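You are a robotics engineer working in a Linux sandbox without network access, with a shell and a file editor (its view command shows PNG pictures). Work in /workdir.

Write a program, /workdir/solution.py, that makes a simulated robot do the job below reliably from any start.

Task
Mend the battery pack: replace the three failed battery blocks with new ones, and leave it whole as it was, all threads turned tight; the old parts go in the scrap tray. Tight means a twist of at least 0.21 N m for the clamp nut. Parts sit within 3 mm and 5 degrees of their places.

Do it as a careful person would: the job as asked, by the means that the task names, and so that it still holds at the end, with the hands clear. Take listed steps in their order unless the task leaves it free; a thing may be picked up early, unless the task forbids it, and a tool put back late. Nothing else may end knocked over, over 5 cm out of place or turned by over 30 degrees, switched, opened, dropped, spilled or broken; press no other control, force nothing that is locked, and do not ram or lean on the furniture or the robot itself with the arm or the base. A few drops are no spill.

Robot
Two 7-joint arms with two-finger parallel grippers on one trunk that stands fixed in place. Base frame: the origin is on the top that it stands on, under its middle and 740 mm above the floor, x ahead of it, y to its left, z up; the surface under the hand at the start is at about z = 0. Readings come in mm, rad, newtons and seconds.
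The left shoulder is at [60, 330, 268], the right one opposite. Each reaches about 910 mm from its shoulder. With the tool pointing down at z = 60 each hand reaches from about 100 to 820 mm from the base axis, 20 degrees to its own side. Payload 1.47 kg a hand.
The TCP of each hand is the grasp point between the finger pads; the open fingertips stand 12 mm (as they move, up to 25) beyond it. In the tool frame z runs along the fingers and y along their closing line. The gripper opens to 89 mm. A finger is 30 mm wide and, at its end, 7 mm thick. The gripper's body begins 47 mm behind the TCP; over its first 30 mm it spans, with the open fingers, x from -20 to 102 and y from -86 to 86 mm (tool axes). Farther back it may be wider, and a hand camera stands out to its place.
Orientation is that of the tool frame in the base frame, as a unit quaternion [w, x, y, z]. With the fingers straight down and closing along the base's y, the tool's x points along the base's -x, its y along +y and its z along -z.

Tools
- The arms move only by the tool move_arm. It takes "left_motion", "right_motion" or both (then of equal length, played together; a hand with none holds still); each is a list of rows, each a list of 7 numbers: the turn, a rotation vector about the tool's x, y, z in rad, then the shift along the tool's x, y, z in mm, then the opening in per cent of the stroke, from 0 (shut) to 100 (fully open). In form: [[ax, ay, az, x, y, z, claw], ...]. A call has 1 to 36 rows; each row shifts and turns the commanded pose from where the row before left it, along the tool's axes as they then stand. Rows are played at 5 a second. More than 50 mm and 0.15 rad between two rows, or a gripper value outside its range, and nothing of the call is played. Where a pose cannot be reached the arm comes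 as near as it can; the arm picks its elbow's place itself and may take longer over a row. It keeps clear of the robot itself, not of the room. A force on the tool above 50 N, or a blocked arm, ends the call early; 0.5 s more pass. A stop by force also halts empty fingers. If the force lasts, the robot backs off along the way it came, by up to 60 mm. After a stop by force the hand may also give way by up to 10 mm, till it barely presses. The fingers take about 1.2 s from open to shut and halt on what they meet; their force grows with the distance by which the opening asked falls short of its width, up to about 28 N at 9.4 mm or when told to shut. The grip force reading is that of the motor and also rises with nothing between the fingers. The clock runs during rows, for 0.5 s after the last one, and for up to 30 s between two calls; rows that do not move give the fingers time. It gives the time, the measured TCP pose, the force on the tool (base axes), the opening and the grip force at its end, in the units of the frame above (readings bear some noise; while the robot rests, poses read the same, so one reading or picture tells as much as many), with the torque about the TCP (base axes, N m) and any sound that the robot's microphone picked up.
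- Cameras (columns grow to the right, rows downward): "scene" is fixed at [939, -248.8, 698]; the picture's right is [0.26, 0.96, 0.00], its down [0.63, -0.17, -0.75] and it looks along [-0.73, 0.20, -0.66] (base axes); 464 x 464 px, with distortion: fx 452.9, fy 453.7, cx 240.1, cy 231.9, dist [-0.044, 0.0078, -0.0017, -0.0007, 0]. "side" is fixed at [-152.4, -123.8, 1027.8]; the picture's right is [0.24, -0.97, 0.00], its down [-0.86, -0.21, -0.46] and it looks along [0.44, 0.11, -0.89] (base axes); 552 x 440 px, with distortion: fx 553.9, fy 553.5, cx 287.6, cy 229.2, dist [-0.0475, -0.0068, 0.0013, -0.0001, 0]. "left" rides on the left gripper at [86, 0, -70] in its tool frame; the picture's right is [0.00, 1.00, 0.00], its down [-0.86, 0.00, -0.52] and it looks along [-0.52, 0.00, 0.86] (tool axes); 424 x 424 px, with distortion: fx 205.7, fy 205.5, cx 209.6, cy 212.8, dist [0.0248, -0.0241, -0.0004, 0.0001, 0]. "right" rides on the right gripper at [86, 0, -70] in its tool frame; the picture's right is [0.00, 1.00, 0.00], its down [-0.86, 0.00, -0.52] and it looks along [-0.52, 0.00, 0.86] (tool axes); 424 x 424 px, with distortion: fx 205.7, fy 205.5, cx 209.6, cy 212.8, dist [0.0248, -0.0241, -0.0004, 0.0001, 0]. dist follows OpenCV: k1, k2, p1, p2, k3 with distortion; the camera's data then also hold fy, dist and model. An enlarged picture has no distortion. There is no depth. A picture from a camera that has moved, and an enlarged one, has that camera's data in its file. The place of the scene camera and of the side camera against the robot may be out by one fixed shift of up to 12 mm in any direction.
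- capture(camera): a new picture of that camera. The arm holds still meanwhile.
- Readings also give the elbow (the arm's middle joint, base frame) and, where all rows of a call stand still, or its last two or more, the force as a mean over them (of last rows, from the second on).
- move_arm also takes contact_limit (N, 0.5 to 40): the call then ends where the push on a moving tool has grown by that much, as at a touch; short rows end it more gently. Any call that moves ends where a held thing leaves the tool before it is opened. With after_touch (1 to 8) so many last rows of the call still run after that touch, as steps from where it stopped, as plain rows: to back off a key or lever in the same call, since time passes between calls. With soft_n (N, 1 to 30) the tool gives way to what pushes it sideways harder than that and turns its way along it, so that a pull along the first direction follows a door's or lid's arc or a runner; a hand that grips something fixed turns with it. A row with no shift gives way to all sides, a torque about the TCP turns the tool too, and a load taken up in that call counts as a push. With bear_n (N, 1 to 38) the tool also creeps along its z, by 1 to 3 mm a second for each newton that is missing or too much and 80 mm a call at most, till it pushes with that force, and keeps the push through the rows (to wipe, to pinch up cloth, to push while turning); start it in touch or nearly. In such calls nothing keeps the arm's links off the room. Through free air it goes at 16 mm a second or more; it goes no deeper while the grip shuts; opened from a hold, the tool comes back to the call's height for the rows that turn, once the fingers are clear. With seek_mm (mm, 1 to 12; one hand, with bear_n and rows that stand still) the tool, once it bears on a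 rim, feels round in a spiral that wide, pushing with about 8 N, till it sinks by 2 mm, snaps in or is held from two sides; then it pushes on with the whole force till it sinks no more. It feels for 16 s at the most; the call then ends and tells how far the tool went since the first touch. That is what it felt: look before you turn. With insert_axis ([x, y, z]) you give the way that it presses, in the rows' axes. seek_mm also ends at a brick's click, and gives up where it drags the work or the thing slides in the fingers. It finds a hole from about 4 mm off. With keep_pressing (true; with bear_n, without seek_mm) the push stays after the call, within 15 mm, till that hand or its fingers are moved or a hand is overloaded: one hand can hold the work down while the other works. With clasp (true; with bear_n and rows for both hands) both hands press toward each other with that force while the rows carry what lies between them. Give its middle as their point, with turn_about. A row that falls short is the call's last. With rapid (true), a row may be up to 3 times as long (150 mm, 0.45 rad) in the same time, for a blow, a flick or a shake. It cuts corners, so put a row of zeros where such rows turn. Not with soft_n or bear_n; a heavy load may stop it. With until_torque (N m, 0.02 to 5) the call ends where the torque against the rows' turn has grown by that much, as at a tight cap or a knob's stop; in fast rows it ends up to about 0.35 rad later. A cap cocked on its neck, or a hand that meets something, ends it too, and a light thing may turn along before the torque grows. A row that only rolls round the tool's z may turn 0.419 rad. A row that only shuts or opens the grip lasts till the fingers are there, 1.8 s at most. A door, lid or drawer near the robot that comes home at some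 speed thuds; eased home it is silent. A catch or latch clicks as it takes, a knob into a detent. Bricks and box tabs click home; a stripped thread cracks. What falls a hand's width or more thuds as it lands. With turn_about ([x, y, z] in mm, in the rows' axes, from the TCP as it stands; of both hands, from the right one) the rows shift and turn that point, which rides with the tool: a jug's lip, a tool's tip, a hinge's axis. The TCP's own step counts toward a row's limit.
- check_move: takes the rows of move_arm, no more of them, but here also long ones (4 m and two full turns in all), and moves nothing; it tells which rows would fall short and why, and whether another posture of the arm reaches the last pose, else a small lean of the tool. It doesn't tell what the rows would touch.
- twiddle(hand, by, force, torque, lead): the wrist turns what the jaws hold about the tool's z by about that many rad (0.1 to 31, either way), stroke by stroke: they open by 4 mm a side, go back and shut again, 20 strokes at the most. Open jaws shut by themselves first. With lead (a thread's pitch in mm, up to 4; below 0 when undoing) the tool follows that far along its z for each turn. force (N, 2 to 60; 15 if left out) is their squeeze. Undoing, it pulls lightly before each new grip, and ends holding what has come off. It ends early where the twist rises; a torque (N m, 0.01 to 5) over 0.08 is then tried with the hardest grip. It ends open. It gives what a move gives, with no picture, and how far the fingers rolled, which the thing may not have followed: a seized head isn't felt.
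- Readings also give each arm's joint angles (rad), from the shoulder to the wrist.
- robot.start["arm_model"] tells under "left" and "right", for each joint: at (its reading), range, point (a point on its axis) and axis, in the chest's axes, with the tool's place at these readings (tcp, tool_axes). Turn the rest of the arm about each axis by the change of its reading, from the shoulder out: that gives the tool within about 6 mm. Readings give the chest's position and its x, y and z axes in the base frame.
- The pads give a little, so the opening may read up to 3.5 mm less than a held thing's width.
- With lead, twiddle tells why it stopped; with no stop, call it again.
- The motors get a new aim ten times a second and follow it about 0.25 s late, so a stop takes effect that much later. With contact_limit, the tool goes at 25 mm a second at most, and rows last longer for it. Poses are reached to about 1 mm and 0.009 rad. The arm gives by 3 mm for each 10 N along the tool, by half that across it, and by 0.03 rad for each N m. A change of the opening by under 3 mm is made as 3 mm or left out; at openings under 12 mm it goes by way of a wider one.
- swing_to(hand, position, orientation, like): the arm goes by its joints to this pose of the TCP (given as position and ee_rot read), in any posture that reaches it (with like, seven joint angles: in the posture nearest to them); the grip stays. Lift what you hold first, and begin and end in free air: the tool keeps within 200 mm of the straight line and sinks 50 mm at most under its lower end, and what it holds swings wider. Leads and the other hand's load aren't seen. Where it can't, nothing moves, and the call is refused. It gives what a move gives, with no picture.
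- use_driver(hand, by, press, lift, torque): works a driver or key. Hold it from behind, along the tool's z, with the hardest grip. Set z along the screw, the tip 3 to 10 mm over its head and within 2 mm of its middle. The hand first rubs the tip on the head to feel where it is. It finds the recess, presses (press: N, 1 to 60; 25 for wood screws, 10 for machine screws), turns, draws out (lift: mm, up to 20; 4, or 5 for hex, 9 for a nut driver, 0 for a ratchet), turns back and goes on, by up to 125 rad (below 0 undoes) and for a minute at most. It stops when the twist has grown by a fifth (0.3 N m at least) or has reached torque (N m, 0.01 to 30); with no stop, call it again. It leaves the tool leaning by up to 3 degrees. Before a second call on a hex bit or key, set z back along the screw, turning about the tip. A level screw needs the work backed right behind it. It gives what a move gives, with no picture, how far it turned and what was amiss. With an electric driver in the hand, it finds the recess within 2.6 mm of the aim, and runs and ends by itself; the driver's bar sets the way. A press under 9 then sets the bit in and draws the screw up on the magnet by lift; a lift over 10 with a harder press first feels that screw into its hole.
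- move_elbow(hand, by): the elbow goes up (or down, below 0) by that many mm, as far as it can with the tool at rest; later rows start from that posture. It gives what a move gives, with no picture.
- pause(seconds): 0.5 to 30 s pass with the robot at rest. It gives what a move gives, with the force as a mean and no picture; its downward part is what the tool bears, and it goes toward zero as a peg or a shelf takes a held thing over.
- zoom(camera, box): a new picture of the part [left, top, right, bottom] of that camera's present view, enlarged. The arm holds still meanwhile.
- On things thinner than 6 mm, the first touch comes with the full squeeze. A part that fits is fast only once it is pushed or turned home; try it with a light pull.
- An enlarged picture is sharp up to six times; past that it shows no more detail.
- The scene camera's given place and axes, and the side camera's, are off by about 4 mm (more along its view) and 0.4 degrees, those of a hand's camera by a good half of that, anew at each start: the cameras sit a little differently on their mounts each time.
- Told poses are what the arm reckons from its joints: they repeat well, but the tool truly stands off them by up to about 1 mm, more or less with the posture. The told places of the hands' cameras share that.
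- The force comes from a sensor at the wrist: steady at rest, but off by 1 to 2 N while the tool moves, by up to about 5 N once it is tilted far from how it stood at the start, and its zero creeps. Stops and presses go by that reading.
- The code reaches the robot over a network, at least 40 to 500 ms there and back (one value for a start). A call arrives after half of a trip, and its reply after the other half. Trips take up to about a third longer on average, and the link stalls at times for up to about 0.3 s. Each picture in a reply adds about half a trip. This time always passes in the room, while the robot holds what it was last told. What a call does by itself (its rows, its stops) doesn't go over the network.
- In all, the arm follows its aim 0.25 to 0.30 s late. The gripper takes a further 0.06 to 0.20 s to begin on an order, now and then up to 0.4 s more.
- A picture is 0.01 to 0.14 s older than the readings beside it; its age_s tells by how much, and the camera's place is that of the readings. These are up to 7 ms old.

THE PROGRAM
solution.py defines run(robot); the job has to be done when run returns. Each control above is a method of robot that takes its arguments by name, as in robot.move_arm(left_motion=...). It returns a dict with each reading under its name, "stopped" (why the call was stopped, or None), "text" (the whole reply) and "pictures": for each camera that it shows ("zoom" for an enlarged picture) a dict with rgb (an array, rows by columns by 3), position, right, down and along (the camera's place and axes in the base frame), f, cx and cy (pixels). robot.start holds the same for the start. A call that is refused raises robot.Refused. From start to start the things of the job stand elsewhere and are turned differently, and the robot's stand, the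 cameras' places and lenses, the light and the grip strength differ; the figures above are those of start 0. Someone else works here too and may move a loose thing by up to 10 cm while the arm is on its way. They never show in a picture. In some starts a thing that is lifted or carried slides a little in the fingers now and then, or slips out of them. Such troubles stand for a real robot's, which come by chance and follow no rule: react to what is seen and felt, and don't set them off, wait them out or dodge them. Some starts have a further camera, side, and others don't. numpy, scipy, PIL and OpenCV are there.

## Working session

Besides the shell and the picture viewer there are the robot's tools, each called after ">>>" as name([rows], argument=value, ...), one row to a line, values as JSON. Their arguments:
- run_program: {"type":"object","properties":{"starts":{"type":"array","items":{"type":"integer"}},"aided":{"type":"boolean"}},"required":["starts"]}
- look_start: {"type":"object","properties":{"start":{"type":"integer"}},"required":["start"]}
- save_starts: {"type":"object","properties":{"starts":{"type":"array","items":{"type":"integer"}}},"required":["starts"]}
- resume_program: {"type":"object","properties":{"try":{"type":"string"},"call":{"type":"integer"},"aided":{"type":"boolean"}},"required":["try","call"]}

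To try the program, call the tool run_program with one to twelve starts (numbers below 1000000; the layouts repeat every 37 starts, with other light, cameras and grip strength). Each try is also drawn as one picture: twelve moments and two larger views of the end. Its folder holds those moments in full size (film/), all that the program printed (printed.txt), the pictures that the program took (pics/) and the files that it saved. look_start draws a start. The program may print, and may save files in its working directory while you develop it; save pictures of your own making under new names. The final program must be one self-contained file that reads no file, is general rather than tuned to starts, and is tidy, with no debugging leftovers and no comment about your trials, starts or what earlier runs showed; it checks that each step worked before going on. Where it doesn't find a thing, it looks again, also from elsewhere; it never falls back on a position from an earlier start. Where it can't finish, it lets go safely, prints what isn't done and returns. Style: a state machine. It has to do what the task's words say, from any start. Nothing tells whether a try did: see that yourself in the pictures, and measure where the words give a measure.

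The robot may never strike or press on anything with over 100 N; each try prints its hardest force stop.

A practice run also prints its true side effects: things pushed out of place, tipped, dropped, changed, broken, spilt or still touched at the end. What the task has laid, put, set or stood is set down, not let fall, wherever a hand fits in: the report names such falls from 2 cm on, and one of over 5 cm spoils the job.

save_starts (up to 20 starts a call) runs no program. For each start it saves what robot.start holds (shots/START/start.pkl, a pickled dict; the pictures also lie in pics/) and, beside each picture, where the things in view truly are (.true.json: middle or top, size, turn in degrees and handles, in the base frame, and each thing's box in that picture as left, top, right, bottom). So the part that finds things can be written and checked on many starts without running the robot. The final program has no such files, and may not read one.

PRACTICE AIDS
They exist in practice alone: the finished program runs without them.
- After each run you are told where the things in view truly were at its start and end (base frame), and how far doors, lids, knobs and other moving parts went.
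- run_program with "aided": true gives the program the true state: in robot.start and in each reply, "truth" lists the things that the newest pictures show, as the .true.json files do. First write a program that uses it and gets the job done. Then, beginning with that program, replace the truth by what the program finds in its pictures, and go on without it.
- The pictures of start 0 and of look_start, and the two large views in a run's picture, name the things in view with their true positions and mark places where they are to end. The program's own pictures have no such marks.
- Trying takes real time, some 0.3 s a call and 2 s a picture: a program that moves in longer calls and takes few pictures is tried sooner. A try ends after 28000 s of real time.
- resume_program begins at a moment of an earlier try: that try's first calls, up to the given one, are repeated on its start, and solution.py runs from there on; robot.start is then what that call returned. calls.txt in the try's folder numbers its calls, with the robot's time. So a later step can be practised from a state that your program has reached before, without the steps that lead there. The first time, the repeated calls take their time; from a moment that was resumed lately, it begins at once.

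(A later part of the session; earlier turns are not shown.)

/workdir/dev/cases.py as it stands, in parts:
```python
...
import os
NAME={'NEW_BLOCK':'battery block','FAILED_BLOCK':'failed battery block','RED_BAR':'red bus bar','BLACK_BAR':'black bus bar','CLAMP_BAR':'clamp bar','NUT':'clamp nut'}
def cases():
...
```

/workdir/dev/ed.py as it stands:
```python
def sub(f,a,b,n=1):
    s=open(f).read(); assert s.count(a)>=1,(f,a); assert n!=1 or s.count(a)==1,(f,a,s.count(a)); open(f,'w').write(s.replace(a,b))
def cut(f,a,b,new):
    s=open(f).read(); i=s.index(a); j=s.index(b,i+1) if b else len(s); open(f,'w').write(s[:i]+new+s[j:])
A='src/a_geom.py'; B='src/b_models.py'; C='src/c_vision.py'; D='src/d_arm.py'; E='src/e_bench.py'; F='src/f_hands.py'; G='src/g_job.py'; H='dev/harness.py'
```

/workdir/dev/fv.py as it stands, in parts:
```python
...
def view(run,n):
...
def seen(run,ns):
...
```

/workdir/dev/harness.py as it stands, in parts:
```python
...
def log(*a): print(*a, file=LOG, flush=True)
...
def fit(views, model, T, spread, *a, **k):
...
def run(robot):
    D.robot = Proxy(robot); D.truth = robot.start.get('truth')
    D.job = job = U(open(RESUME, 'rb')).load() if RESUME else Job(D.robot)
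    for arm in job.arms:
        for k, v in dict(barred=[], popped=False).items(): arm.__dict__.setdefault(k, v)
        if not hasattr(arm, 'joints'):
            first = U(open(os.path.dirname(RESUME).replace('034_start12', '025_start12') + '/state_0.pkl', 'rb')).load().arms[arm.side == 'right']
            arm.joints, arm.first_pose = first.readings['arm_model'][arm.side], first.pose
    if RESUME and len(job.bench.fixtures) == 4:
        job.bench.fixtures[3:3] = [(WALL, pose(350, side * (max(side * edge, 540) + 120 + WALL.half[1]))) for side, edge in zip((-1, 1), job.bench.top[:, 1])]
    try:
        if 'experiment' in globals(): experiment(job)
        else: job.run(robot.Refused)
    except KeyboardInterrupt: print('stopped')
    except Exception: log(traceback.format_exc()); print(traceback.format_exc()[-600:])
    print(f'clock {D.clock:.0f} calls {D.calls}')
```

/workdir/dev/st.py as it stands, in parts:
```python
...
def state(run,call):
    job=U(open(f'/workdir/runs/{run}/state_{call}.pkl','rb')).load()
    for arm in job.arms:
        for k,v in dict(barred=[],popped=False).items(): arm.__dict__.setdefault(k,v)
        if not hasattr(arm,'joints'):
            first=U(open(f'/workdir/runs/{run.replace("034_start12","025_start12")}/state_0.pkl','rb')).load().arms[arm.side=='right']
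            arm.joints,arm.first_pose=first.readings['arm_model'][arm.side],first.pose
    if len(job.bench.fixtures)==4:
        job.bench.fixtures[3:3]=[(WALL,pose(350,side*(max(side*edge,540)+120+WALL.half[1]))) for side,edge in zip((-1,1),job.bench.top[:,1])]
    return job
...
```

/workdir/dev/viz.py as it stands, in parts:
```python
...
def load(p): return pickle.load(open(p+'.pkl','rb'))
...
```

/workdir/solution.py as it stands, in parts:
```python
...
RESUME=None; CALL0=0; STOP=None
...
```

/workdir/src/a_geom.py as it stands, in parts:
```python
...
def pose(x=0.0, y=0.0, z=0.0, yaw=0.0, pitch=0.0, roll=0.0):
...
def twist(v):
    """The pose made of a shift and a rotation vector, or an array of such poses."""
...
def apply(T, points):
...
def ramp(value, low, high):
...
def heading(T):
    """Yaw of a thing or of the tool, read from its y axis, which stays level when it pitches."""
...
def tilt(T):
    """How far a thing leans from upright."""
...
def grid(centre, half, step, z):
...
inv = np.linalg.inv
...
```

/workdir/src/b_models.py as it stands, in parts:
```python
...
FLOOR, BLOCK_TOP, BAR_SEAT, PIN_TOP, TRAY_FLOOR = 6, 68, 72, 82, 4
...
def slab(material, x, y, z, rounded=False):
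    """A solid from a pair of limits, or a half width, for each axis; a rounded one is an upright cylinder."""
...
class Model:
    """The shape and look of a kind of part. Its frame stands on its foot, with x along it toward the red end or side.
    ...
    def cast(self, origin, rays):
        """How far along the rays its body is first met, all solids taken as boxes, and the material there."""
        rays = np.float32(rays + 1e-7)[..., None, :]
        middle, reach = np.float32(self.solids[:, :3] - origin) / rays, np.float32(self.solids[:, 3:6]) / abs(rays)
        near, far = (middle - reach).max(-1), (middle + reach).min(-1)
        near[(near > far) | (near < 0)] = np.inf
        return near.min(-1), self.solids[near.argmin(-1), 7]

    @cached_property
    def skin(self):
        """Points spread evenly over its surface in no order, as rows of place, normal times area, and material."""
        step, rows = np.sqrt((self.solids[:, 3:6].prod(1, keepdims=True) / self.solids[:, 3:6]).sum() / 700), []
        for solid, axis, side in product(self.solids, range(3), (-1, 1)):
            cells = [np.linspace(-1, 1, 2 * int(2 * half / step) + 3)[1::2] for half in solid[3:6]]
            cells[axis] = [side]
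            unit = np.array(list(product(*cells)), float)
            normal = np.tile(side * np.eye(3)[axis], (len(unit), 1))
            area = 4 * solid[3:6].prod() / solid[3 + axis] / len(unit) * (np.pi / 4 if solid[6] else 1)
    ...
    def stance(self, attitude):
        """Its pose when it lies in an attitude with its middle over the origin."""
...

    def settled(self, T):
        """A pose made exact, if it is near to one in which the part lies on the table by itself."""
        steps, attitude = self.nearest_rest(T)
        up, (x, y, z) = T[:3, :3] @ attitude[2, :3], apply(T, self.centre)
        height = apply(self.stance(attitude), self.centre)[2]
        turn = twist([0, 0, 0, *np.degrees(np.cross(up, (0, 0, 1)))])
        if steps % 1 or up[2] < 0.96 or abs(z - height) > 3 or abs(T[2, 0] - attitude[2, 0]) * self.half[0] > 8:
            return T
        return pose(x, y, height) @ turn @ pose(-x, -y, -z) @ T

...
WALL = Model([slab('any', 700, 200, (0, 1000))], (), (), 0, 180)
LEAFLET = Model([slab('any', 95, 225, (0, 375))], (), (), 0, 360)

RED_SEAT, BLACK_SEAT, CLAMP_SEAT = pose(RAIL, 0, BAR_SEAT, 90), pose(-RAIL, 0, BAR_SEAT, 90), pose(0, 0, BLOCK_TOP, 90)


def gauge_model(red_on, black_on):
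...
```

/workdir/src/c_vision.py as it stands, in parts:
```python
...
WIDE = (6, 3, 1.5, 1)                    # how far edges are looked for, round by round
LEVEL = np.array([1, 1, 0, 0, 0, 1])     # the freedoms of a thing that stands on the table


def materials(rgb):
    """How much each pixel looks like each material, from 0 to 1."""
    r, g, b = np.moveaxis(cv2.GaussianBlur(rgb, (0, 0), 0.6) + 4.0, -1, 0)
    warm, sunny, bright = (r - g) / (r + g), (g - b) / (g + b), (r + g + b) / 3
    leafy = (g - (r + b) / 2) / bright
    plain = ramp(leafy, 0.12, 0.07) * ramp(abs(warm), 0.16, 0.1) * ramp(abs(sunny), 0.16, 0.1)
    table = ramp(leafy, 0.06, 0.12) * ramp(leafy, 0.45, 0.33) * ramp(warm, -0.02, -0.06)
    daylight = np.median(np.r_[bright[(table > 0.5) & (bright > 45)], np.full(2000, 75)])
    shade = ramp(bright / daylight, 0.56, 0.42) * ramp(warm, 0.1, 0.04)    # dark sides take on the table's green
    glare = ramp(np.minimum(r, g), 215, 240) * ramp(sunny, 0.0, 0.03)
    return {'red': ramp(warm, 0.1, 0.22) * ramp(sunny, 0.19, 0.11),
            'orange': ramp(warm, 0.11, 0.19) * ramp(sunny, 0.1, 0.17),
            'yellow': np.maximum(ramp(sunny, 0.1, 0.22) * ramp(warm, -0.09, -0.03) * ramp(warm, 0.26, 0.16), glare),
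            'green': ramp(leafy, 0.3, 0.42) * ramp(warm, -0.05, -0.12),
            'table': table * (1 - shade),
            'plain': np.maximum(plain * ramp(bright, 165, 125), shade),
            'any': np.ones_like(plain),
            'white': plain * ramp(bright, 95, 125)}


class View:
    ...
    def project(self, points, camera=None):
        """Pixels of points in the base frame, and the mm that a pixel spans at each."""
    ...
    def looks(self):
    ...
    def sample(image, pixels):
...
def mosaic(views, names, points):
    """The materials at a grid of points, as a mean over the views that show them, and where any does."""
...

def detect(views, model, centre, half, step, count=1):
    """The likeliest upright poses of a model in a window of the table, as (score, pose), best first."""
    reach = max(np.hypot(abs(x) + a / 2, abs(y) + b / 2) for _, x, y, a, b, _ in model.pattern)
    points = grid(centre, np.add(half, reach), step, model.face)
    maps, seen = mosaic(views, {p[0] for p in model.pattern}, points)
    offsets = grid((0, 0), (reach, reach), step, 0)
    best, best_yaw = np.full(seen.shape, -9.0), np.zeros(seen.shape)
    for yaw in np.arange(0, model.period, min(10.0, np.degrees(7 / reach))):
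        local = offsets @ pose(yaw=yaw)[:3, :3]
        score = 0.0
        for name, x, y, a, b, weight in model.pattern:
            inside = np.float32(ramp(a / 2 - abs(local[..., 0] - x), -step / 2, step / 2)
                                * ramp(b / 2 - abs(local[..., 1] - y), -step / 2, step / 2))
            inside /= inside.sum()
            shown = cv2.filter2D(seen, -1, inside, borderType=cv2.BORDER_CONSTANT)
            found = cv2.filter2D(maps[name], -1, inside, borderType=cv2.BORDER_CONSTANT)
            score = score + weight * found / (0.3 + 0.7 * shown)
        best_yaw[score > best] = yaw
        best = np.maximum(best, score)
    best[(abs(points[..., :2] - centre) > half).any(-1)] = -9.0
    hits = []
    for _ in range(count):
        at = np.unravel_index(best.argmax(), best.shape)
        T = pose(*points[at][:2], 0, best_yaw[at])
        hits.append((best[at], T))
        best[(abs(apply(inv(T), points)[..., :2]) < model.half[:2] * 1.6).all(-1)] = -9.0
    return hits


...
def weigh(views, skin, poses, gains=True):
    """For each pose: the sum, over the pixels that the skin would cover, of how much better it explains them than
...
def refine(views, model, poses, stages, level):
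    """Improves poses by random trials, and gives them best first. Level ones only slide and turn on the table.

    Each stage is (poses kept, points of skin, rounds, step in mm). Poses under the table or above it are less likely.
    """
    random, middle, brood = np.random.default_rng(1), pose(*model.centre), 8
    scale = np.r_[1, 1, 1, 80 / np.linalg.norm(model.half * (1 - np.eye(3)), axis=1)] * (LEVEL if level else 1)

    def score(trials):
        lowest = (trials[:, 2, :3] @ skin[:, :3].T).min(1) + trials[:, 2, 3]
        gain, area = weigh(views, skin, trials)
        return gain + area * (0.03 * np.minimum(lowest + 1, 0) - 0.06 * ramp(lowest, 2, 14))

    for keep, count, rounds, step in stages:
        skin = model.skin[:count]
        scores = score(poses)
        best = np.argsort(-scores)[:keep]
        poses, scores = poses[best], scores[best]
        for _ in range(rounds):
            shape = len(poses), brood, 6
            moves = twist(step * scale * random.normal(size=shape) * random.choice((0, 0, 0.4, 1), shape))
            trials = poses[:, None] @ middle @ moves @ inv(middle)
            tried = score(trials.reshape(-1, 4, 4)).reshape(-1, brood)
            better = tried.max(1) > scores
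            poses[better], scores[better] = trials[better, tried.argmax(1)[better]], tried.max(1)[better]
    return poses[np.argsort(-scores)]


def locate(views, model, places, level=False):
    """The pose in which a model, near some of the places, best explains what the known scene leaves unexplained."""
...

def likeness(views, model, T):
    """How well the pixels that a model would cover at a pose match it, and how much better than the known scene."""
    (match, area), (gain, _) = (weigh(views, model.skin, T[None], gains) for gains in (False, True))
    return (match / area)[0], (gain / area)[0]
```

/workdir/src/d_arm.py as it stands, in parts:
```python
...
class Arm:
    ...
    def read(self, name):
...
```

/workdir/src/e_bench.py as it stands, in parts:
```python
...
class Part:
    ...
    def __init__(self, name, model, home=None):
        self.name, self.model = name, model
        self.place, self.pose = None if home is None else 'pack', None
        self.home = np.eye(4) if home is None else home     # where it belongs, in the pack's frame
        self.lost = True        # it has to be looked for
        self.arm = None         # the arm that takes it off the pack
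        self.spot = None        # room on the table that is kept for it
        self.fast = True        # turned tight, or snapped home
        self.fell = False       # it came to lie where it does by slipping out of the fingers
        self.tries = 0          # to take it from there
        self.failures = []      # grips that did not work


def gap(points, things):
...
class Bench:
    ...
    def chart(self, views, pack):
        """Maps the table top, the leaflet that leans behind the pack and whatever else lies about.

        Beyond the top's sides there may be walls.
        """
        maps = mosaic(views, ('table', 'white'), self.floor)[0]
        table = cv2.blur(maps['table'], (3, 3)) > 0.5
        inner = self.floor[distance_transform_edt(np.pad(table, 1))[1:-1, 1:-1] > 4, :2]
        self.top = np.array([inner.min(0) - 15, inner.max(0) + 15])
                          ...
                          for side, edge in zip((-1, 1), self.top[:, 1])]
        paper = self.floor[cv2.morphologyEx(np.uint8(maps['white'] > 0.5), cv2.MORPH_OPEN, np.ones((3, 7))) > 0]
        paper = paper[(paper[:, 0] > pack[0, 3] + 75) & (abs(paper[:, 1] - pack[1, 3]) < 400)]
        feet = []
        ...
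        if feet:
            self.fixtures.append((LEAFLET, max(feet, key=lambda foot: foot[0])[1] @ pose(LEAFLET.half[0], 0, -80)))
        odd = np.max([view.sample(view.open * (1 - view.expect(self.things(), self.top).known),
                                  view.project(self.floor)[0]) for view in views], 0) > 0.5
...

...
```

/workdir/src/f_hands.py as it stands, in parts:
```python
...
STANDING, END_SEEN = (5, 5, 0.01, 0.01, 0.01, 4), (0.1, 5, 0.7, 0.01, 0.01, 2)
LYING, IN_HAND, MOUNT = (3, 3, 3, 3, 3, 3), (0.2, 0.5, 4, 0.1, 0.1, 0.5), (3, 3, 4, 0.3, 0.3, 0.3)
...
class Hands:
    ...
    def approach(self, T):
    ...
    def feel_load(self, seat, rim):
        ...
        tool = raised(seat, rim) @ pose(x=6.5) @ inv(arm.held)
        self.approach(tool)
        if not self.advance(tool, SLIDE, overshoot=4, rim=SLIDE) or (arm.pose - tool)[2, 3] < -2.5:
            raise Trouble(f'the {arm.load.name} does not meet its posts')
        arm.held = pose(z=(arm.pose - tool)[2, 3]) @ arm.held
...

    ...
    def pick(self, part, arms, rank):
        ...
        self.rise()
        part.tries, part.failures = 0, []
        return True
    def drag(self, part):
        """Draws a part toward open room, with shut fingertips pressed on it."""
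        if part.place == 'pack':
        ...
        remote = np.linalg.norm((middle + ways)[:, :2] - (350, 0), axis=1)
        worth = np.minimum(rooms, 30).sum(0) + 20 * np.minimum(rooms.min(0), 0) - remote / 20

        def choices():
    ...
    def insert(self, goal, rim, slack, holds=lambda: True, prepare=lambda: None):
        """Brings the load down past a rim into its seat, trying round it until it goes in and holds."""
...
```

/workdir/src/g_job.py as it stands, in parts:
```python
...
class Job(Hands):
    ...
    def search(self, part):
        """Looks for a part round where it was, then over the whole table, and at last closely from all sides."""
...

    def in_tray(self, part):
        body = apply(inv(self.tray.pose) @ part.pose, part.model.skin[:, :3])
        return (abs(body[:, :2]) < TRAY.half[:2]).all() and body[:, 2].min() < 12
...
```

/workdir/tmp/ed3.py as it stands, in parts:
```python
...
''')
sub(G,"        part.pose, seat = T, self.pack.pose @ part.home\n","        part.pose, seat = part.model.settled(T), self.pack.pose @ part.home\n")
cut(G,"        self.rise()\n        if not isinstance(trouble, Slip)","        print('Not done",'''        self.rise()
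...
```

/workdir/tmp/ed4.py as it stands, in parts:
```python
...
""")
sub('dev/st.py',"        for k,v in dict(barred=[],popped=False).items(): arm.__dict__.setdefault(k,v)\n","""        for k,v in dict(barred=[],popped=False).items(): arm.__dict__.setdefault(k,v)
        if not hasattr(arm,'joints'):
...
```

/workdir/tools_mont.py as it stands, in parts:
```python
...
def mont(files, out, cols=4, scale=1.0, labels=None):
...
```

View /workdir/tmp/m.png

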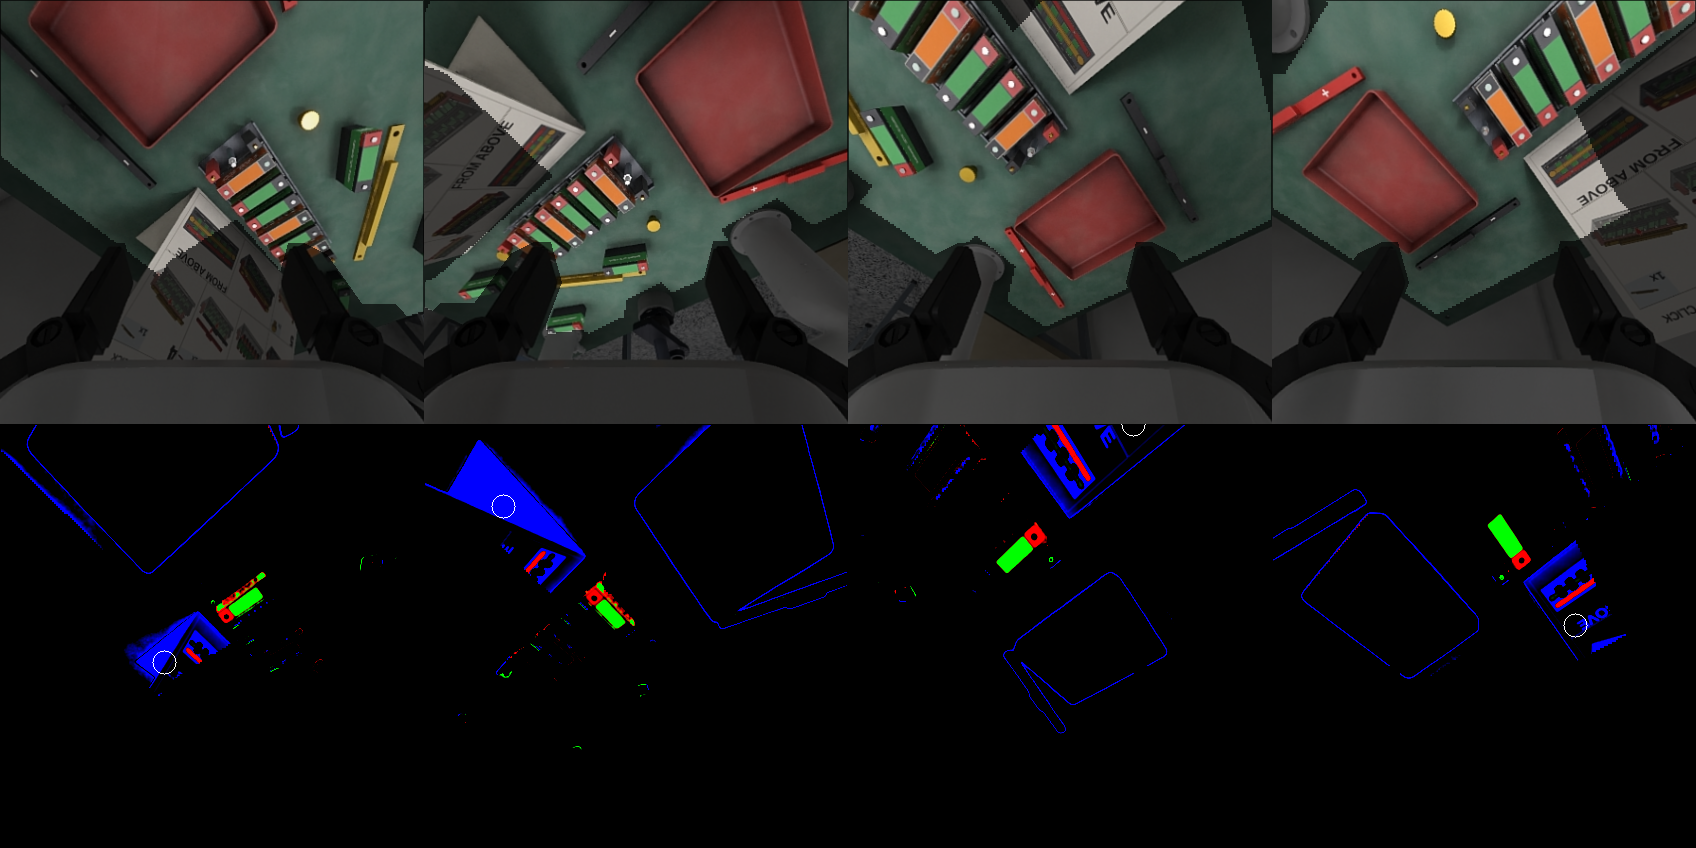

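```bash
cd /workdir/dev; cat > t12.py <<'E'
from fv import *
import os,re
ims=[];lab=[];out=[]
for run in sorted(os.listdir('../runs')):
    if run<'037': continue
    L=open(f'../runs/{run}/log.txt').read(); head=L[:L.index('=== calibrate')]
    est=re.search(r'leaflet \[array\(\[(.*)\]\)',head); est=np.array(eval(est[1])) if est else None
    n1=int(re.search(r'DETECT v(\d+)',L[len(head):])[1])
    vs=[view(run,n) for n in range(3,n1)]
    t=[t for n in range(1,60) if os.path.exists(f'../runs/{run}/v/{n:03d}.pkl') for t in pickle.load(open(f'../runs/{run}/v/{n:03d}.pkl','rb'))['truth'] or [] if t['name']=='leaflet']
    pk=[t for v in vs for t in v.d['truth'] if t['name']=='clamp bar'][0]
    print(run,len(vs),est,t[0] if t else None,pk['centre'])
    out.append((run,list(range(3,n1)),t[0] if t else None,pk['centre']))
    if run.startswith('040'):
        fl=grid((350,0),(350,650),5,0)
        m=mosaic(vs,('table','white'),fl)[0]
        mx=np.max([v.sample(v.open*v.looks['table'],v.project(fl)[0]) for v in vs],0)
        ims.append(cv2.resize(np.uint8(np.dstack([m['white'],m['table'],mx])*255),None,fx=2,fy=2)); lab.append(run)
mont(ims,'/workdir/tmp/m.png',3,1,lab); pickle.dump(out,open('/workdir/tmp/leaf.pkl','wb'))
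E
python t12.py | cut -c1-250
```

```text
037_start76 4 [ 607.8   -53.16 -109.76    2.  ] None [365.0, -60.0, 80.0]
037_start84 4 [ 503.11   85.   -109.76   -0.  ] {'name': 'leaflet', 'centre': [538.0, 32.0, 133.0], 'size': [420.0, 193.0, 265.0], 'yaw': -89.0, 'tilt': 0, 'foot_top_z': [0.0, 265.0]} [365.0, -60.0, 80.0]
037_start91 4 [ 541.74  -53.62 -109.76   -4.  ] {'name': 'leaflet', 'centre': [582.0, -54.0, 133.0], 'size': [420.0, 193.0, 265.0], 'yaw': -94.0, 'tilt': 0, 'foot_top_z': [0.0, 265.0]} [315.0, 40.0, 80.0]
037_start93 4 [ 602.02  -46.59 -109.76    1.  ] {'name': 'leaflet', 'centre': [643.0, -44.0, 133.0], 'size': [420.0, 193.0, 265.0], 'yaw': -90.0, 'tilt': 0, 'foot_top_z': [0.0, 265.0]} [365.0, -10.0, 80.0]
038_start80 4 [ 530.97 -139.28 -109.76   -2.  ] {'name': 'leaflet', 'centre': [570.0, -138.0, 133.0], 'size': [420.0, 193.0, 265.0], 'yaw': -92.0, 'tilt': 0, 'foot_top_z': [0.0, 265.0]} [315.0, -10.0, 80.0]
038_start81 4 [ 548.17  -44.27 -109.76   -2.  ] {'name': 'leaflet', 'centre': [587.0, -44.0, 133.0], 'size': [420.0, 193.0, 265.0], 'yaw': -91.0, 'tilt': 0, 'foot_top_z': [0.0, 265.0]} [315.0, 40.0, 80.0]
038_start82 4 [ 523.11  -27.5  -109.76   -0.  ] {'name': 'leaflet', 'centre': [556.0, -27.0, 133.0], 'size': [420.0, 193.0, 265.0], 'yaw': -90.0, 'tilt': 0, 'foot_top_z': [0.0, 265.0]} [365.0, -60.0, 80.0]
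038_start83 4 [ 603.11  -10.   -109.76   -0.  ] None [365.0, 40.0, 80.0]
038_start85 4 [ 613.11  135.   -109.76   -0.  ] {'name': 'leaflet', 'centre': [647.0, 134.0, 133.0], 'size': [420.0, 193.0, 265.0], 'yaw': -90.0, 'tilt': 0, 'foot_top_z': [0.0, 265.0]} [365.0, 90.0, 80.0]
038_start87 4 [ 545.78  -13.12 -109.76   11.  ] {'name': 'leaflet', 'centre': [584.0, -3.0, 133.0], 'size': [420.0, 193.0, 265.0], 'yaw': -79.0, 'tilt': 0, 'foot_top_z': [0.0, 265.0]} [365.0, -60.0, 80.0]
038_start88 4 [ 593.98   59.3  -109.76    2.  ] {'name': 'leaflet', 'centre': [630.0, 55.0, 133.0], 'size': [420.0, 193.0, 265.0], 'yaw': -88.0, 'tilt': 0, 'foot_top_z': [0.0, 265.0]} [365.0, -10.0, 80.0]
038_start89 4 [ 605.93   93.22 -109.76   -2.  ] {'name': 'leaflet', 'centre': [643.0, 93.0, 133.0], 'size': [420.0, 193.0, 265.0], 'yaw': -91.0, 'tilt': 0, 'foot_top_z': [0.0, 265.0]} [365.0, 40.0, 80.0]
039_start111 4 [ 517.76   -5.66 -109.76    2.  ] {'name': 'leaflet', 'centre': [556.0, -5.0, 133.0], 'size': [420.0, 193.0, 265.0], 'yaw': -88.0, 'tilt': 0, 'foot_top_z': [0.0, 265.0]} [315.0, -10.0, 80.0]
039_start112 4 [ 574.79  -24.85 -109.76   -8.  ] None [365.0, 40.0, 80.0]
039_start113 4 [ 607.28  -51.59 -109.76    1.  ] None [365.0, -60.0, 80.0]
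039_start114 4 [ 604.98   18.42 -109.76    1.  ] {'name': 'leaflet', 'centre': [642.0, 21.0, 133.0], 'size': [420.0, 193.0, 265.0], 'yaw': -89.0, 'tilt': 0, 'foot_top_z': [0.0, 265.0]} [365.0, -10.0, 80.0]
039_start115 4 [ 578.73   16.98 -109.76    5.  ] {'name': 'leaflet', 'centre': [620.0, 18.0, 133.0], 'size': [420.0, 193.0, 265.0], 'yaw': -85.0, 'tilt': 0, 'foot_top_z': [0.0, 265.0]} [365.0, -60.0, 80.0]
039_start116 4 [ 547.89  -58.42 -109.76   -1.  ] {'name': 'leaflet', 'centre': [587.0, -61.0, 133.0], 'size': [420.0, 193.0, 265.0], 'yaw': -92.0, 'tilt': 0, 'foot_top_z': [0.0, 265.0]} [315.0, 40.0, 80.0]
039_start123 4 [ 547.9   100.14 -109.76    3.  ] {'name': 'leaflet', 'centre': [587.0, 102.0, 133.0], 'size': [420.0, 193.0, 265.0], 'yaw': -87.0, 'tilt': 0, 'foot_top_z': [0.0, 265.0]} [315.0, 40.0, 80.0]
039_start124 4 [ 543.94   -7.99 -109.76   11.  ] {'name': 'leaflet', 'centre': [584.0, -3.0, 133.0], 'size': [420.0, 193.0, 265.0], 'yaw': -79.0, 'tilt': 0, 'foot_top_z': [0.0, 265.0]} [365.0, -60.0, 80.0]
039_start127 4 [ 605.11   40.92 -109.76    1.  ] {'name': 'leaflet', 'centre': [642.0, 38.0, 133.0], 'size': [420.0, 193.0, 265.0], 'yaw': -89.0, 'tilt': 0, 'foot_top_z': [0.0, 265.0]} [365.0, 40.0, 80.0]
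039_start129 4 [ 504.21 -195.21 -109.76   -3.  ] {'name': 'leaflet', 'centre': [542.0, -197.0, 133.0], 'size': [420.0, 193.0, 265.0], 'yaw': -94.0, 'tilt': 0, 'foot_top_z': [0.0, 265.0]} [315.0, -110.0, 80.0]
039_start80 4 [ 530.97 -139.28 -109.76   -2.  ] {'name': 'leaflet', 'centre': [570.0, -138.0, 133.0], 'size': [420.0, 193.0, 265.0], 'yaw': -92.0, 'tilt': 0, 'foot_top_z': [0.0, 265.0]} [315.0, -10.0, 80.0]
039_start81 4 [ 548.67  -46.79 -109.76   -2.  ] {'name': 'leaflet', 'centre': [587.0, -44.0, 133.0], 'size': [420.0, 193.0, 265.0], 'yaw': -91.0, 'tilt': 0, 'foot_top_z': [0.0, 265.0]} [315.0, 40.0, 80.0]
040_start148 4 [ 517.41   -5.76 -109.76    2.  ] {'name': 'leaflet', 'centre': [556.0, -5.0, 133.0], 'size': [420.0, 193.0, 265.0], 'yaw': -88.0, 'tilt': 0, 'foot_top_z': [0.0, 265.0]} [315.0, -10.0, 80.0]
040_start149 4 [ 574.57  -26.97 -109.76   -8.  ] {'name': 'leaflet', 'centre': [613.0, -33.0, 133.0], 'size': [420.0, 193.0, 265.0], 'yaw': -98.0, 'tilt': 0, 'foot_top_z': [0.0, 265.0]} [365.0, 40.0, 80.0]
040_start150 4 [ 610.73  -50.64 -109.76    2.  ] {'name': 'leaflet', 'centre': [645.0, -50.0, 133.0], 'size': [420.0, 193.0, 265.0], 'yaw': -88.0, 'tilt': 0, 'foot_top_z': [0.0, 265.0]} [365.0, -60.0, 80.0]
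040_start151 4 [ 603.19   20.93 -109.76    1.  ] {'name': 'leaflet', 'centre': [642.0, 21.0, 133.0], 'size': [420.0, 193.0, 265.0], 'yaw': -89.0, 'tilt': 0, 'foot_top_z': [0.0, 265.0]} [365.0, -10.0, 80.0]
040_start152 4 [ 583.51   14.46 -109.76    5.  ] {'name': 'leaflet', 'centre': [620.0, 18.0, 133.0], 'size': [420.0, 193.0, 265.0], 'yaw': -85.0, 'tilt': 0, 'foot_top_z': [0.0, 265.0]} [365.0, -60.0, 80.0]
040_start153 4 [ 549.22  -59.39 -109.76   -2.  ] {'name': 'leaflet', 'centre': [587.0, -61.0, 133.0], 'size': [420.0, 193.0, 265.0], 'yaw': -92.0, 'tilt': 0, 'foot_top_z': [0.0, 265.0]} [315.0, 40.0, 80.0]
040_start154 4 [ 532.45 -141.74 -109.76   -2.  ] {'name': 'leaflet', 'centre': [570.0, -139.0, 133.0], 'size': [420.0, 193.0, 265.0], 'yaw': -92.0, 'tilt': 0, 'foot_top_z': [0.0, 265.0]} [315.0, -10.0, 80.0]
040_start155 4 [ 549.51  -44.32 -109.76   -2.  ] {'name': 'leaflet', 'centre': [587.0, -44.0, 133.0], 'size': [420.0, 193.0, 265.0], 'yaw': -91.0, 'tilt': 0, 'foot_top_z': [0.0, 265.0]} [315.0, 40.0, 80.0]
040_start156 4 [ 518.11  -25.   -109.76   -0.  ] {'name': 'leaflet', 'centre': [556.0, -27.0, 133.0], 'size': [420.0, 193.0, 265.0], 'yaw': -90.0, 'tilt': 0, 'foot_top_z': [0.0, 265.0]} [365.0, -60.0, 80.0]
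040_start157 4 [ 603.11   -5.   -109.76   -0.  ] None [365.0, 40.0, 80.0]
040_start158 4 [ 501.67  151.6  -109.76   -1.  ] {'name': 'leaflet', 'centre': [538.0, 32.0, 133.0], 'size': [420.0, 193.0, 265.0], 'yaw': -89.0, 'tilt': 0, 'foot_top_z': [0.0, 265.0]} [365.0, -60.0, 80.0]
040_start159 4 [ 613.11  137.5  -109.76   -0.  ] {'name': 'leaflet', 'centre': [647.0, 134.0, 133.0], 'size': [420.0, 193.0, 265.0], 'yaw': -90.0, 'tilt': 0, 'foot_top_z': [0.0, 265.0]} [365.0, 90.0, 80.0]
```

View /workdir/tmp/m.png

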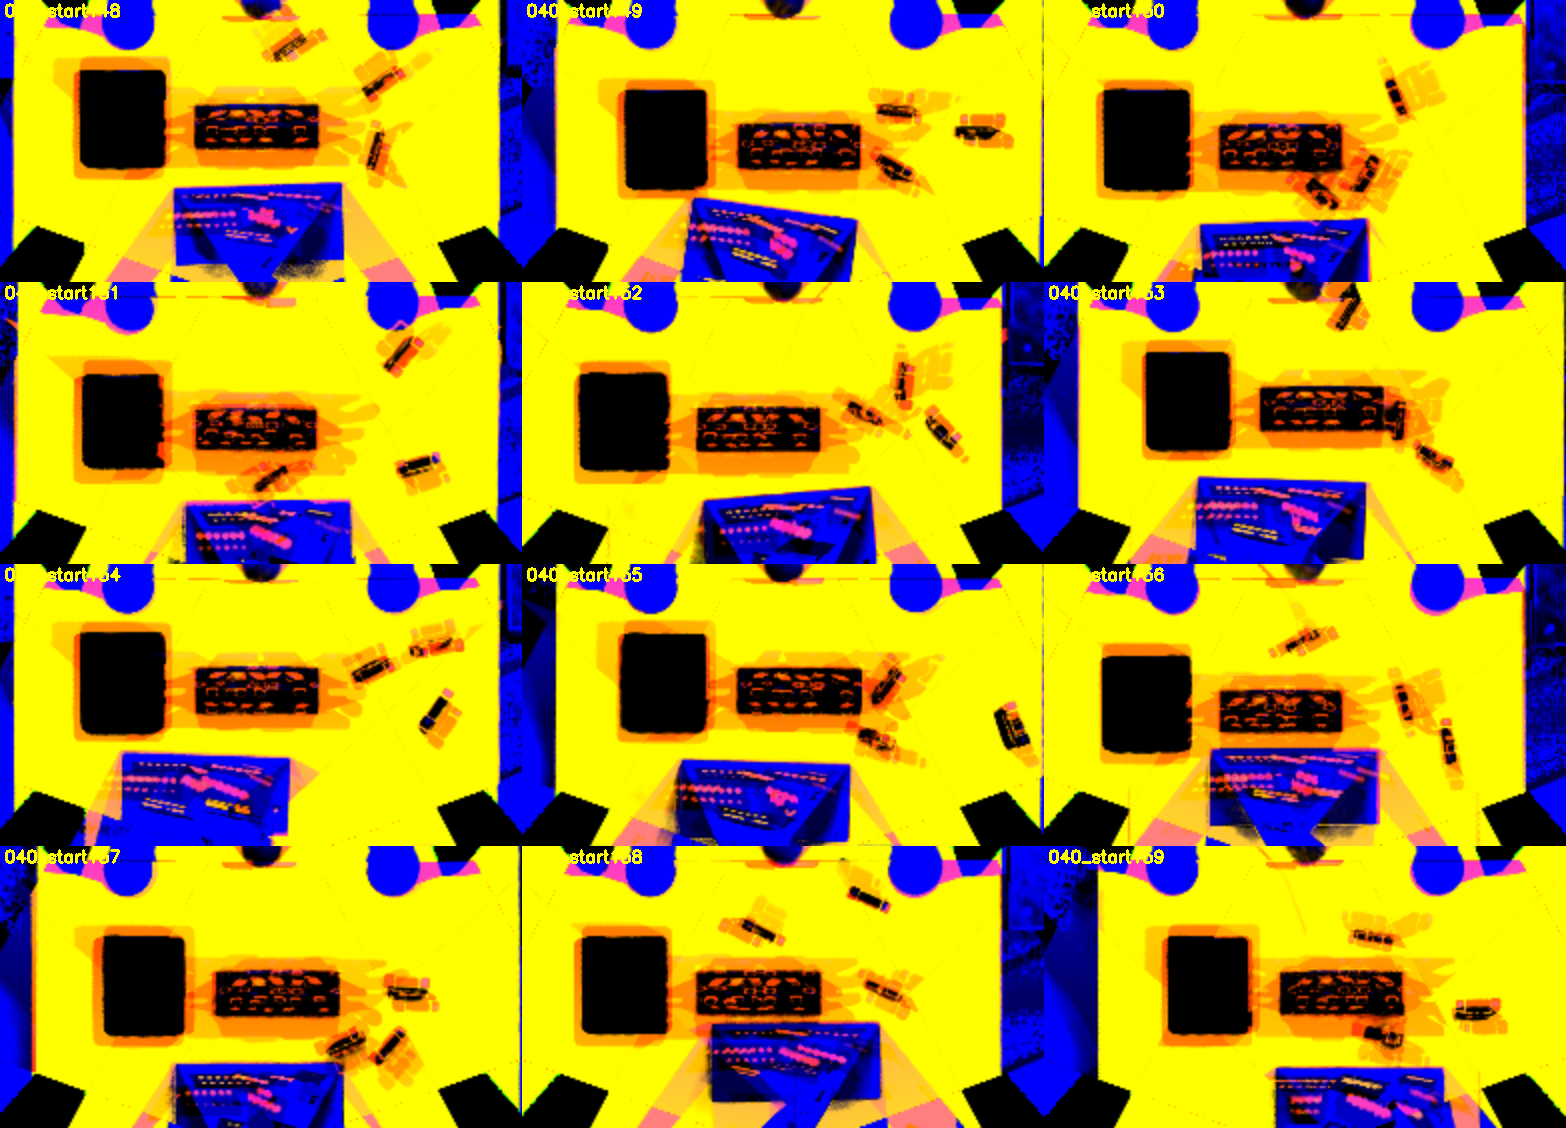

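```bash
cd /workdir && python - <<'E'
import sys; sys.path.insert(0,'dev')
from ed import *
# leaflet by its footprint
sub(B,"""LEAFLET = Model([slab('any', 95, 225, (0, 375))], (), (), 0, 360)
""","""LEAFLET = Model([slab('any', 95, 225, (0, 375))], (), (), 0, 360)
LEAFLET_FOOT = Model([slab('any', 96, 210, (0, 1))], (),           # its frame lies in the middle of the front edge
                     [('white', 40, 0, 80, 420, 0.4), ('table', 20, 0, 40, 420, -1), ('table', -10, 0, 20, 420, 0.3),
                      *(('table', 20, y, 40, 20, 0.2) for y in (-220, 220))], 0, 360)
""")
sub(C,'''def detect(views, model, centre, half, step, count=1):
    """The likeliest upright poses of a model in a window of the table, as (score, pose), best first."""''','''def detect(views, model, centre, half, step, count=1, yaws=None):
    """The likeliest upright poses of a model in a window of the table and of yaws, as (score, pose), best first."""''')
sub(C,"np.arange(0, model.period, min(10.0, np.degrees(7 / reach))):","np.arange(*yaws or (0, model.period), min(10.0, np.degrees(7 / reach))):")
cut(E,"        maps = mosaic(views, ('table', 'white'), self.floor)[0]","        inner =","""        table = cv2.blur(mosaic(views, ['table'], self.floor)[0]['table'], (3, 3)) > 0.5
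""")
cut(E,"        paper = self.floor[","        odd = np.max(","""        score, foot = detect(views, LEAFLET_FOOT, pack[:2, 3] + (200, 0), (140, 300), self.CELL, yaws=(-30, 30))[0]
        if score > 0.4:
            self.fixtures.append((LEAFLET, foot @ pose(pitch=22) @ pose(LEAFLET.half[0], 0, -80)))
""")
# shadows
sub(C,"""    shade = ramp(bright / daylight, 0.56, 0.42) * ramp(warm, 0.1, 0.04)    # dark sides take on the table's green
""","""    shade = ramp(bright / daylight, 0.56, 0.42) * ramp(warm, 0.1, 0.04)    # dark sides look just like shadows
""")
sub(C,"'table': table * (1 - shade),","'table': table,")
E
cd dev; cat > t12.py <<'E'
from fv import *
import time
for run,ns,t,pk in pickle.load(open('/workdir/tmp/leaf.pkl','rb')):
    vs=[view(run,n) for n in ns]; t0=time.time()
    s,T=detect(vs,LEAFLET_FOOT,np.array(pk[:2])+(200,0),(140,300),5.0,yaws=(-30,30))[0]
    print(run,f'{s:.2f}',apply(T,(96.5,0,0))[:2]-t['centre'][:2] if t else apply(T,(96.5,0,0))[:2],t and f"{heading(T)-t['yaw']-90:.1f}",f'{time.time()-t0:.1f}s')
E
python t12.py
```

```text
037_start76 0.78 [646.4  -50.55] None 0.7s
037_start84 0.58 [-1.51  4.56] -0.1 0.7s
037_start91 0.79 [-0.76  1.88] -0.2 0.7s
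037_start93 0.73 [-1.51  0.56] 0.9 0.7s
038_start80 0.74 [ 1.41 -1.23] -0.5 0.7s
038_start81 0.78 [-0.59 -0.23] -1.5 0.7s
038_start82 0.65 [ 0.49 -1.44] 0.9 0.7s
038_start83 0.74 [636.49 -11.34] None 0.7s
038_start85 0.70 [4.49 2.56] 0.9 0.7s
038_start87 0.70 [ 0.65 -3.2 ] 0.2 0.7s
038_start88 0.78 [1.49 1.56] -1.1 0.7s
038_start89 0.79 [3.49 0.66] 0.2 0.7s
039_start111 0.74 [0.49 1.56] -1.1 0.7s
039_start112 0.78 [615.64 -32.87] None 0.7s
039_start113 0.78 [646.49 -48.44] None 0.7s
039_start114 0.72 [-0.51  0.56] -0.1 0.7s
039_start115 0.77 [-3.78 -0.66] -0.6 0.7s
039_start116 0.74 [-0.59 -3.23] -0.5 0.7s
039_start123 0.73 [-0.6   2.45] -0.4 0.7s
039_start124 0.73 [0.65 1.8 ] 0.2 0.7s
039_start127 0.77 [-0.51 -1.44] -0.1 0.7s
039_start129 0.71 [-0.59 -7.23] 1.5 0.7s
039_start80 0.74 [ 1.41 -1.23] -0.5 0.7s
039_start81 0.78 [-0.59 -0.23] -1.5 0.7s
040_start148 0.81 [ 0.4  -0.55] 0.6 0.7s
040_start149 0.73 [2.64 5.13] 0.3 0.7s
040_start150 0.75 [1.49 1.56] -1.1 0.7s
040_start151 0.77 [-0.51 -4.44] -0.1 0.7s
040_start152 0.77 [ 1.22 -0.66] -0.6 0.7s
040_start153 0.76 [-0.59  1.77] -0.5 0.7s
040_start154 0.75 [ 1.41 -0.23] -0.5 0.7s
040_start155 0.77 [-0.59 -0.23] -1.5 0.7s
040_start156 0.61 [245.41 -17.23] -2.5 0.7s
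040_start157 0.71 [636.49  -6.34] None 0.7s
040_start158 0.58 [-1.51  4.56] -0.1 0.6s
040_start159 0.72 [-0.51  4.66] -0.8 0.6s
```

```bash
cd /workdir && python - <<'E'
import sys; sys.path.insert(0,'dev')
from ed import *
sub(E,"""        score, foot = detect(views, LEAFLET_FOOT, pack[:2, 3] + (200, 0), (140, 300), self.CELL, yaws=(-30, 30))[0]
        if score > 0.4:
""","""        behind = np.array([pack[:2, 3] + (50, -330), (self.top[1, 0] - 100, pack[1, 3] + 330)])
        score, foot = detect(views, LEAFLET_FOOT, behind.mean(0), np.ptp(behind, axis=0) / 2, self.CELL, 1, (-30, 30))[0]
        if score > 0.3:
""")
# flat poses
cut(B,"    def settled(self, T):","    @cached_property\n    def usual_grips",'''    def flattened(self, T, floor):
        """The poses near T in which it lies by itself on a floor at some height."""
        middle, poses = apply(T, self.centre), []
        for steps, attitude in self.rests:
            up = T[:3, :3] @ attitude[2, :3]
            if steps % 1 == 0 and up[2] > 0.3:
                turn = Rotation.align_vectors((0, 0, 1), up)[0].as_rotvec(degrees=True)
                height = floor + apply(self.stance(attitude), self.centre)[2]
                poses.append(twist([*middle[:2], height, *turn]) @ pose(*-middle) @ T)
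        return np.array(poses)

''')
sub(C,""" * (1 - np.eye(3)), axis=1)] * (LEVEL if level else 1)
""",""" * (1 - np.eye(3)), axis=1)]
""")
sub(C,"""            moves = twist(step * scale * random.normal(size=shape) * random.choice((0, 0, 0.4, 1), shape))
            trials = poses[:, None] @ middle @ moves @ inv(middle)
""","""            moves = step * scale * random.normal(size=shape) * random.choice((0, 0, 0.4, 1), shape)
            if level:
                upward = poses[:, 2, :3, None] * poses[:, 2, None, :3]
                moves = np.concatenate([moves[..., :3] @ (np.eye(3) - upward), moves[..., 3:] @ upward], -1)
            trials = poses[:, None] @ middle @ twist(moves) @ inv(middle)
""")
sub(C,"""LEVEL = np.array([1, 1, 0, 0, 0, 1])     # the freedoms of a thing that stands on the table
""","")
sub(C,"def likeness(",'''def lay_flat(views, model, T, floor):
    """A pose near T in which a model lies on a floor by itself, unless T explains the views much better."""
    poses = model.flattened(T, floor)
    if not len(poses):
        return T
    flat = refine(views, model, poses, ((8, 2000, 14, 3), (3, None, 10, 1)), True)[0]
    gains = weigh(views, model.skin, np.array([flat, T]))[0]
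    return flat if gains[0] > 0.82 * gains[1] else T


def likeness(''')
E
grep -n "LEVEL\|settled" src/*.py; sed -n '/def search/,/def check_others/p' src/g_job.py | tail -32
```

```text
src/g_job.py:242:        part.pose, seat = part.model.settled(T), self.pack.pose @ part.home
            return T if match > (0.4 if holder else 0.58) and gain > 0.15 else None

        def look_round(centre, *viewpoint):
            self.use(self.arm if self.arm.load else self.nearest(pose(*centre)))
            self.arm.opening = 0 if self.arm.load else Arm.STROKE
            return self.orbit(centre, *viewpoint, turn)

        views = look_round(centre, 300, 0, None)
        T = seen_at(centre, (250, 250))
        for viewpoint in self.VIEWPOINTS:
            if T is None:
                views += self.overview(*viewpoint)
                T = seen_at((330, 0), (330, 600))
        if T is not None:
            centre = apply(T, model.centre)[:2]
            self.check_others(views, (model, T))
            views = look_round(centre, 210, 50, apply(T, model.centre + (model.corners - model.centre) * 1.4))
            T = seen_at(centre, (model.half.max() + 20,) * 2)
        if T is None:
            raise Trouble(f'the {part.name} is nowhere to be seen')
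        if (holder or model.period == 180) and T[:3, 0] @ part.pose[:3, 0] < 0:
            T = T @ pose(yaw=180)
        fitted, _, quality = fit(views, model, T, STANDING if holder else LYING)
        T = fitted if quality > GOOD_FIT and tilt(T) < 45 else T
        for other in aboard:
            other.lost = False
        if holder:
            self.bench.shift(part, levelled(T, 0))
        else:
            self.settle(part, T)

    def check_others(self, views, found):
```

```bash
cd /workdir && python - <<'E'
import sys; sys.path.insert(0,'dev')
from ed import *
sub(G,"""        T = seen_at(centre, (250, 250))
        for viewpoint in self.VIEWPOINTS:
""","""        T = seen_at(centre, (model.half.max() + 50,) * 2)
        if T is None:
            T = seen_at(centre, (250, 250))
        for viewpoint in self.VIEWPOINTS:
""")
sub(G,"""        fitted, _, quality = fit(views, model, T, STANDING if holder else LYING)
""","""        if not holder:
            T = lay_flat(views, model, T, self.floor_under(apply(T, model.centre)))
        fitted, _, quality = fit(views, model, T, STANDING if holder else LYING)
""")
sub(G,"""    def in_tray(self, part):
""","""    def floor_under(self, point):
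        for holder, floor in ((self.pack, FLOOR), (self.tray, TRAY_FLOOR)):
            if (abs(apply(inv(holder.pose), point)) < holder.model.half)[:2].all():
                return floor
        return 0

    def in_tray(self, part):
""")
sub(G,"part.pose, seat = part.model.settled(T), self.pack.pose @ part.home","part.pose, seat = T, self.pack.pose @ part.home")
# varied drags
sub(E,"""        self.failures = []      # grips that did not work
""","""        self.failures = []      # grips that did not work
        self.drags = []         # ways that it has been drawn since it was last taken
""")
sub(F,"part.tries, part.failures = 0, []","part.tries, part.failures, part.drags = 0, [], []")
sub(F,'''        """Draws a part toward open room, with shut fingertips pressed on it."""''','''        """Draws a part toward open room, with shut fingertips pressed on it; rather not along a line tried before."""''')
sub(F,"""        worth = np.minimum(rooms, 30).sum(0) + 20 * np.minimum(rooms.min(0), 0) - remote / 20
""","""        stale = sum((ways @ way / (way @ way)) ** 4 for way in part.drags)
        worth = np.minimum(rooms, 30).sum(0) + 20 * np.minimum(rooms.min(0), 0) - remote / 20 - 100 * stale
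""")
sub(F,"""        self.approach(tool)
        part.lost = True
""","""        part.drags.append((end - tool)[:3, 3])
        self.approach(tool)
        part.lost = True
""")
s=open('dev/harness.py').read()
s=s.replace("    if RESUME and len(job.bench.fixtures) == 4:","    for part in job.parts: part.__dict__.setdefault('drags', [])\n    if RESUME and len(job.bench.fixtures) == 4:")
open('dev/harness.py','w').write(s)
s=open('dev/st.py').read()
s=s.replace("    if len(job.bench.fixtures)==4:","    for part in job.parts: part.__dict__.setdefault('drags', [])\n    if len(job.bench.fixtures)==4:")
open('dev/st.py','w').write(s)
E
cd dev; cat > t13.py <<'E'
from fv import *
import time
part=int(sys.argv[1]); cs=pickle.load(open('/workdir/tmp/cases.pkl','rb'))
for i,c in enumerate(cs):
    if i%2!=part or (not c['close'] and len(c['views'])>4): continue
    m=globals()[c['model']]; t=c['truth']; vs=seen(c['run'],c['views']); t0=time.time()
    def seen_at(centre,half):
        places=np.vstack([grid(centre,half,6,z).reshape(-1,3) for z in range(6,125,10)])
        T=locate(vs,m,places); match,gain=likeness(vs,m,T)
        return T,match,gain,match>0.58 and gain>0.15
    if c['close']:
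        T,match,gain,ok=seen_at(apply(c['T'],m.centre)[:2],(m.half.max()+20,)*2); w='close'
        fl=0
        for n,P in vs[0].d['things']:
            if n in('PACK','TRAY') and (abs(apply(inv(P),apply(T,m.centre)))<globals()[n].half)[:2].all(): fl=6 if n=='PACK' else 4
        T=lay_flat(vs,m,T,fl)
    else:
        centre=np.median([v.d['tool'][:2,3] for v in vs],0); w='small'
        T,match,gain,ok=seen_at(centre,(m.half.max()+50,)*2)
        if not ok: T,match,gain,ok=seen_at(centre,(250,250)); w='big'
    e=np.linalg.norm(apply(T,m.centre)-t['centre']); e0=np.linalg.norm(apply(c['T'],m.centre)-t['centre']); dt=tilt(T)-t['tilt']
    bad=not ok or (e>3 or abs(dt)>8 if c['close'] else e>15)
    print('BAD' if bad else 'ok ',c['run'][:3],c['run'][9:].ljust(3),str(c['views'][0]).rjust(3),c['model'][:7].ljust(7),w,f"true z{t['centre'][2]:3.0f} t{t['tilt']:3.0f} | old e{e0:.1f} t{tilt(c['T']):.0f} | new e{e:.1f} t{tilt(T):.0f} m{match:.2f} g{gain:.2f} {time.time()-t0:.1f}s",flush=True)
E
export OMP_NUM_THREADS=1 OPENBLAS_NUM_THREADS=1; (python t13.py 0 > ../tmp/l0.txt 2>&1 & python t13.py 1 > ../tmp/l1.txt 2>&1; wait); cat ../tmp/l[01].txt | grep -c ^ok; cat ../tmp/l[01].txt | grep -v ^ok | sort -k2,4; grep -h " big " ../tmp/l[01].txt | wc -l
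```

```text
203
BAD 024 0    84 NEW_BLO close true z 48 t 90 | old e2.6 t89 | new e3.1 t90 m0.80 g0.63 0.5s
BAD 038 81   47 NEW_BLO small true z 33 t  0 | old e1.8 t2 | new e210.6 t7 m0.69 g0.47 0.4s
BAD 038 81   55 NEW_BLO small true z 33 t  0 | old e1.6 t3 | new e151.3 t4 m0.68 g0.45 0.3s
BAD 040 148 147 NUT     close true z 12 t 73 | old e1.0 t75 | new e1.9 t90 m0.93 g0.85 0.5s
BAD 040 149  55 NEW_BLO close true z 56 t 28 | old e2.7 t32 | new e3.1 t27 m0.82 g0.55 0.5s
BAD 040 154  29 NUT     small true z 80 t 13 | old e11.6 t156 | new e81.7 t75 m0.80 g0.37 0.4s
BAD 040 154  40 NUT     small true z 15 t  0 | old e6.6 t18 | new e21.0 t180 m0.99 g0.97 0.4s
BAD 040 156 220 FAILED_ close true z 48 t 29 | old e3.8 t24 | new e3.5 t24 m0.73 g0.44 0.5s
BAD 040 157 158 NUT     small true z 15 t180 | old e1.9 t168 | new e167.5 t51 m0.90 g0.24 0.3s
BAD 040 158  96 FAILED_ big true z 39 t  0 | old e201.6 t106 | new e202.2 t105 m0.38 g0.35 0.8s
5
```

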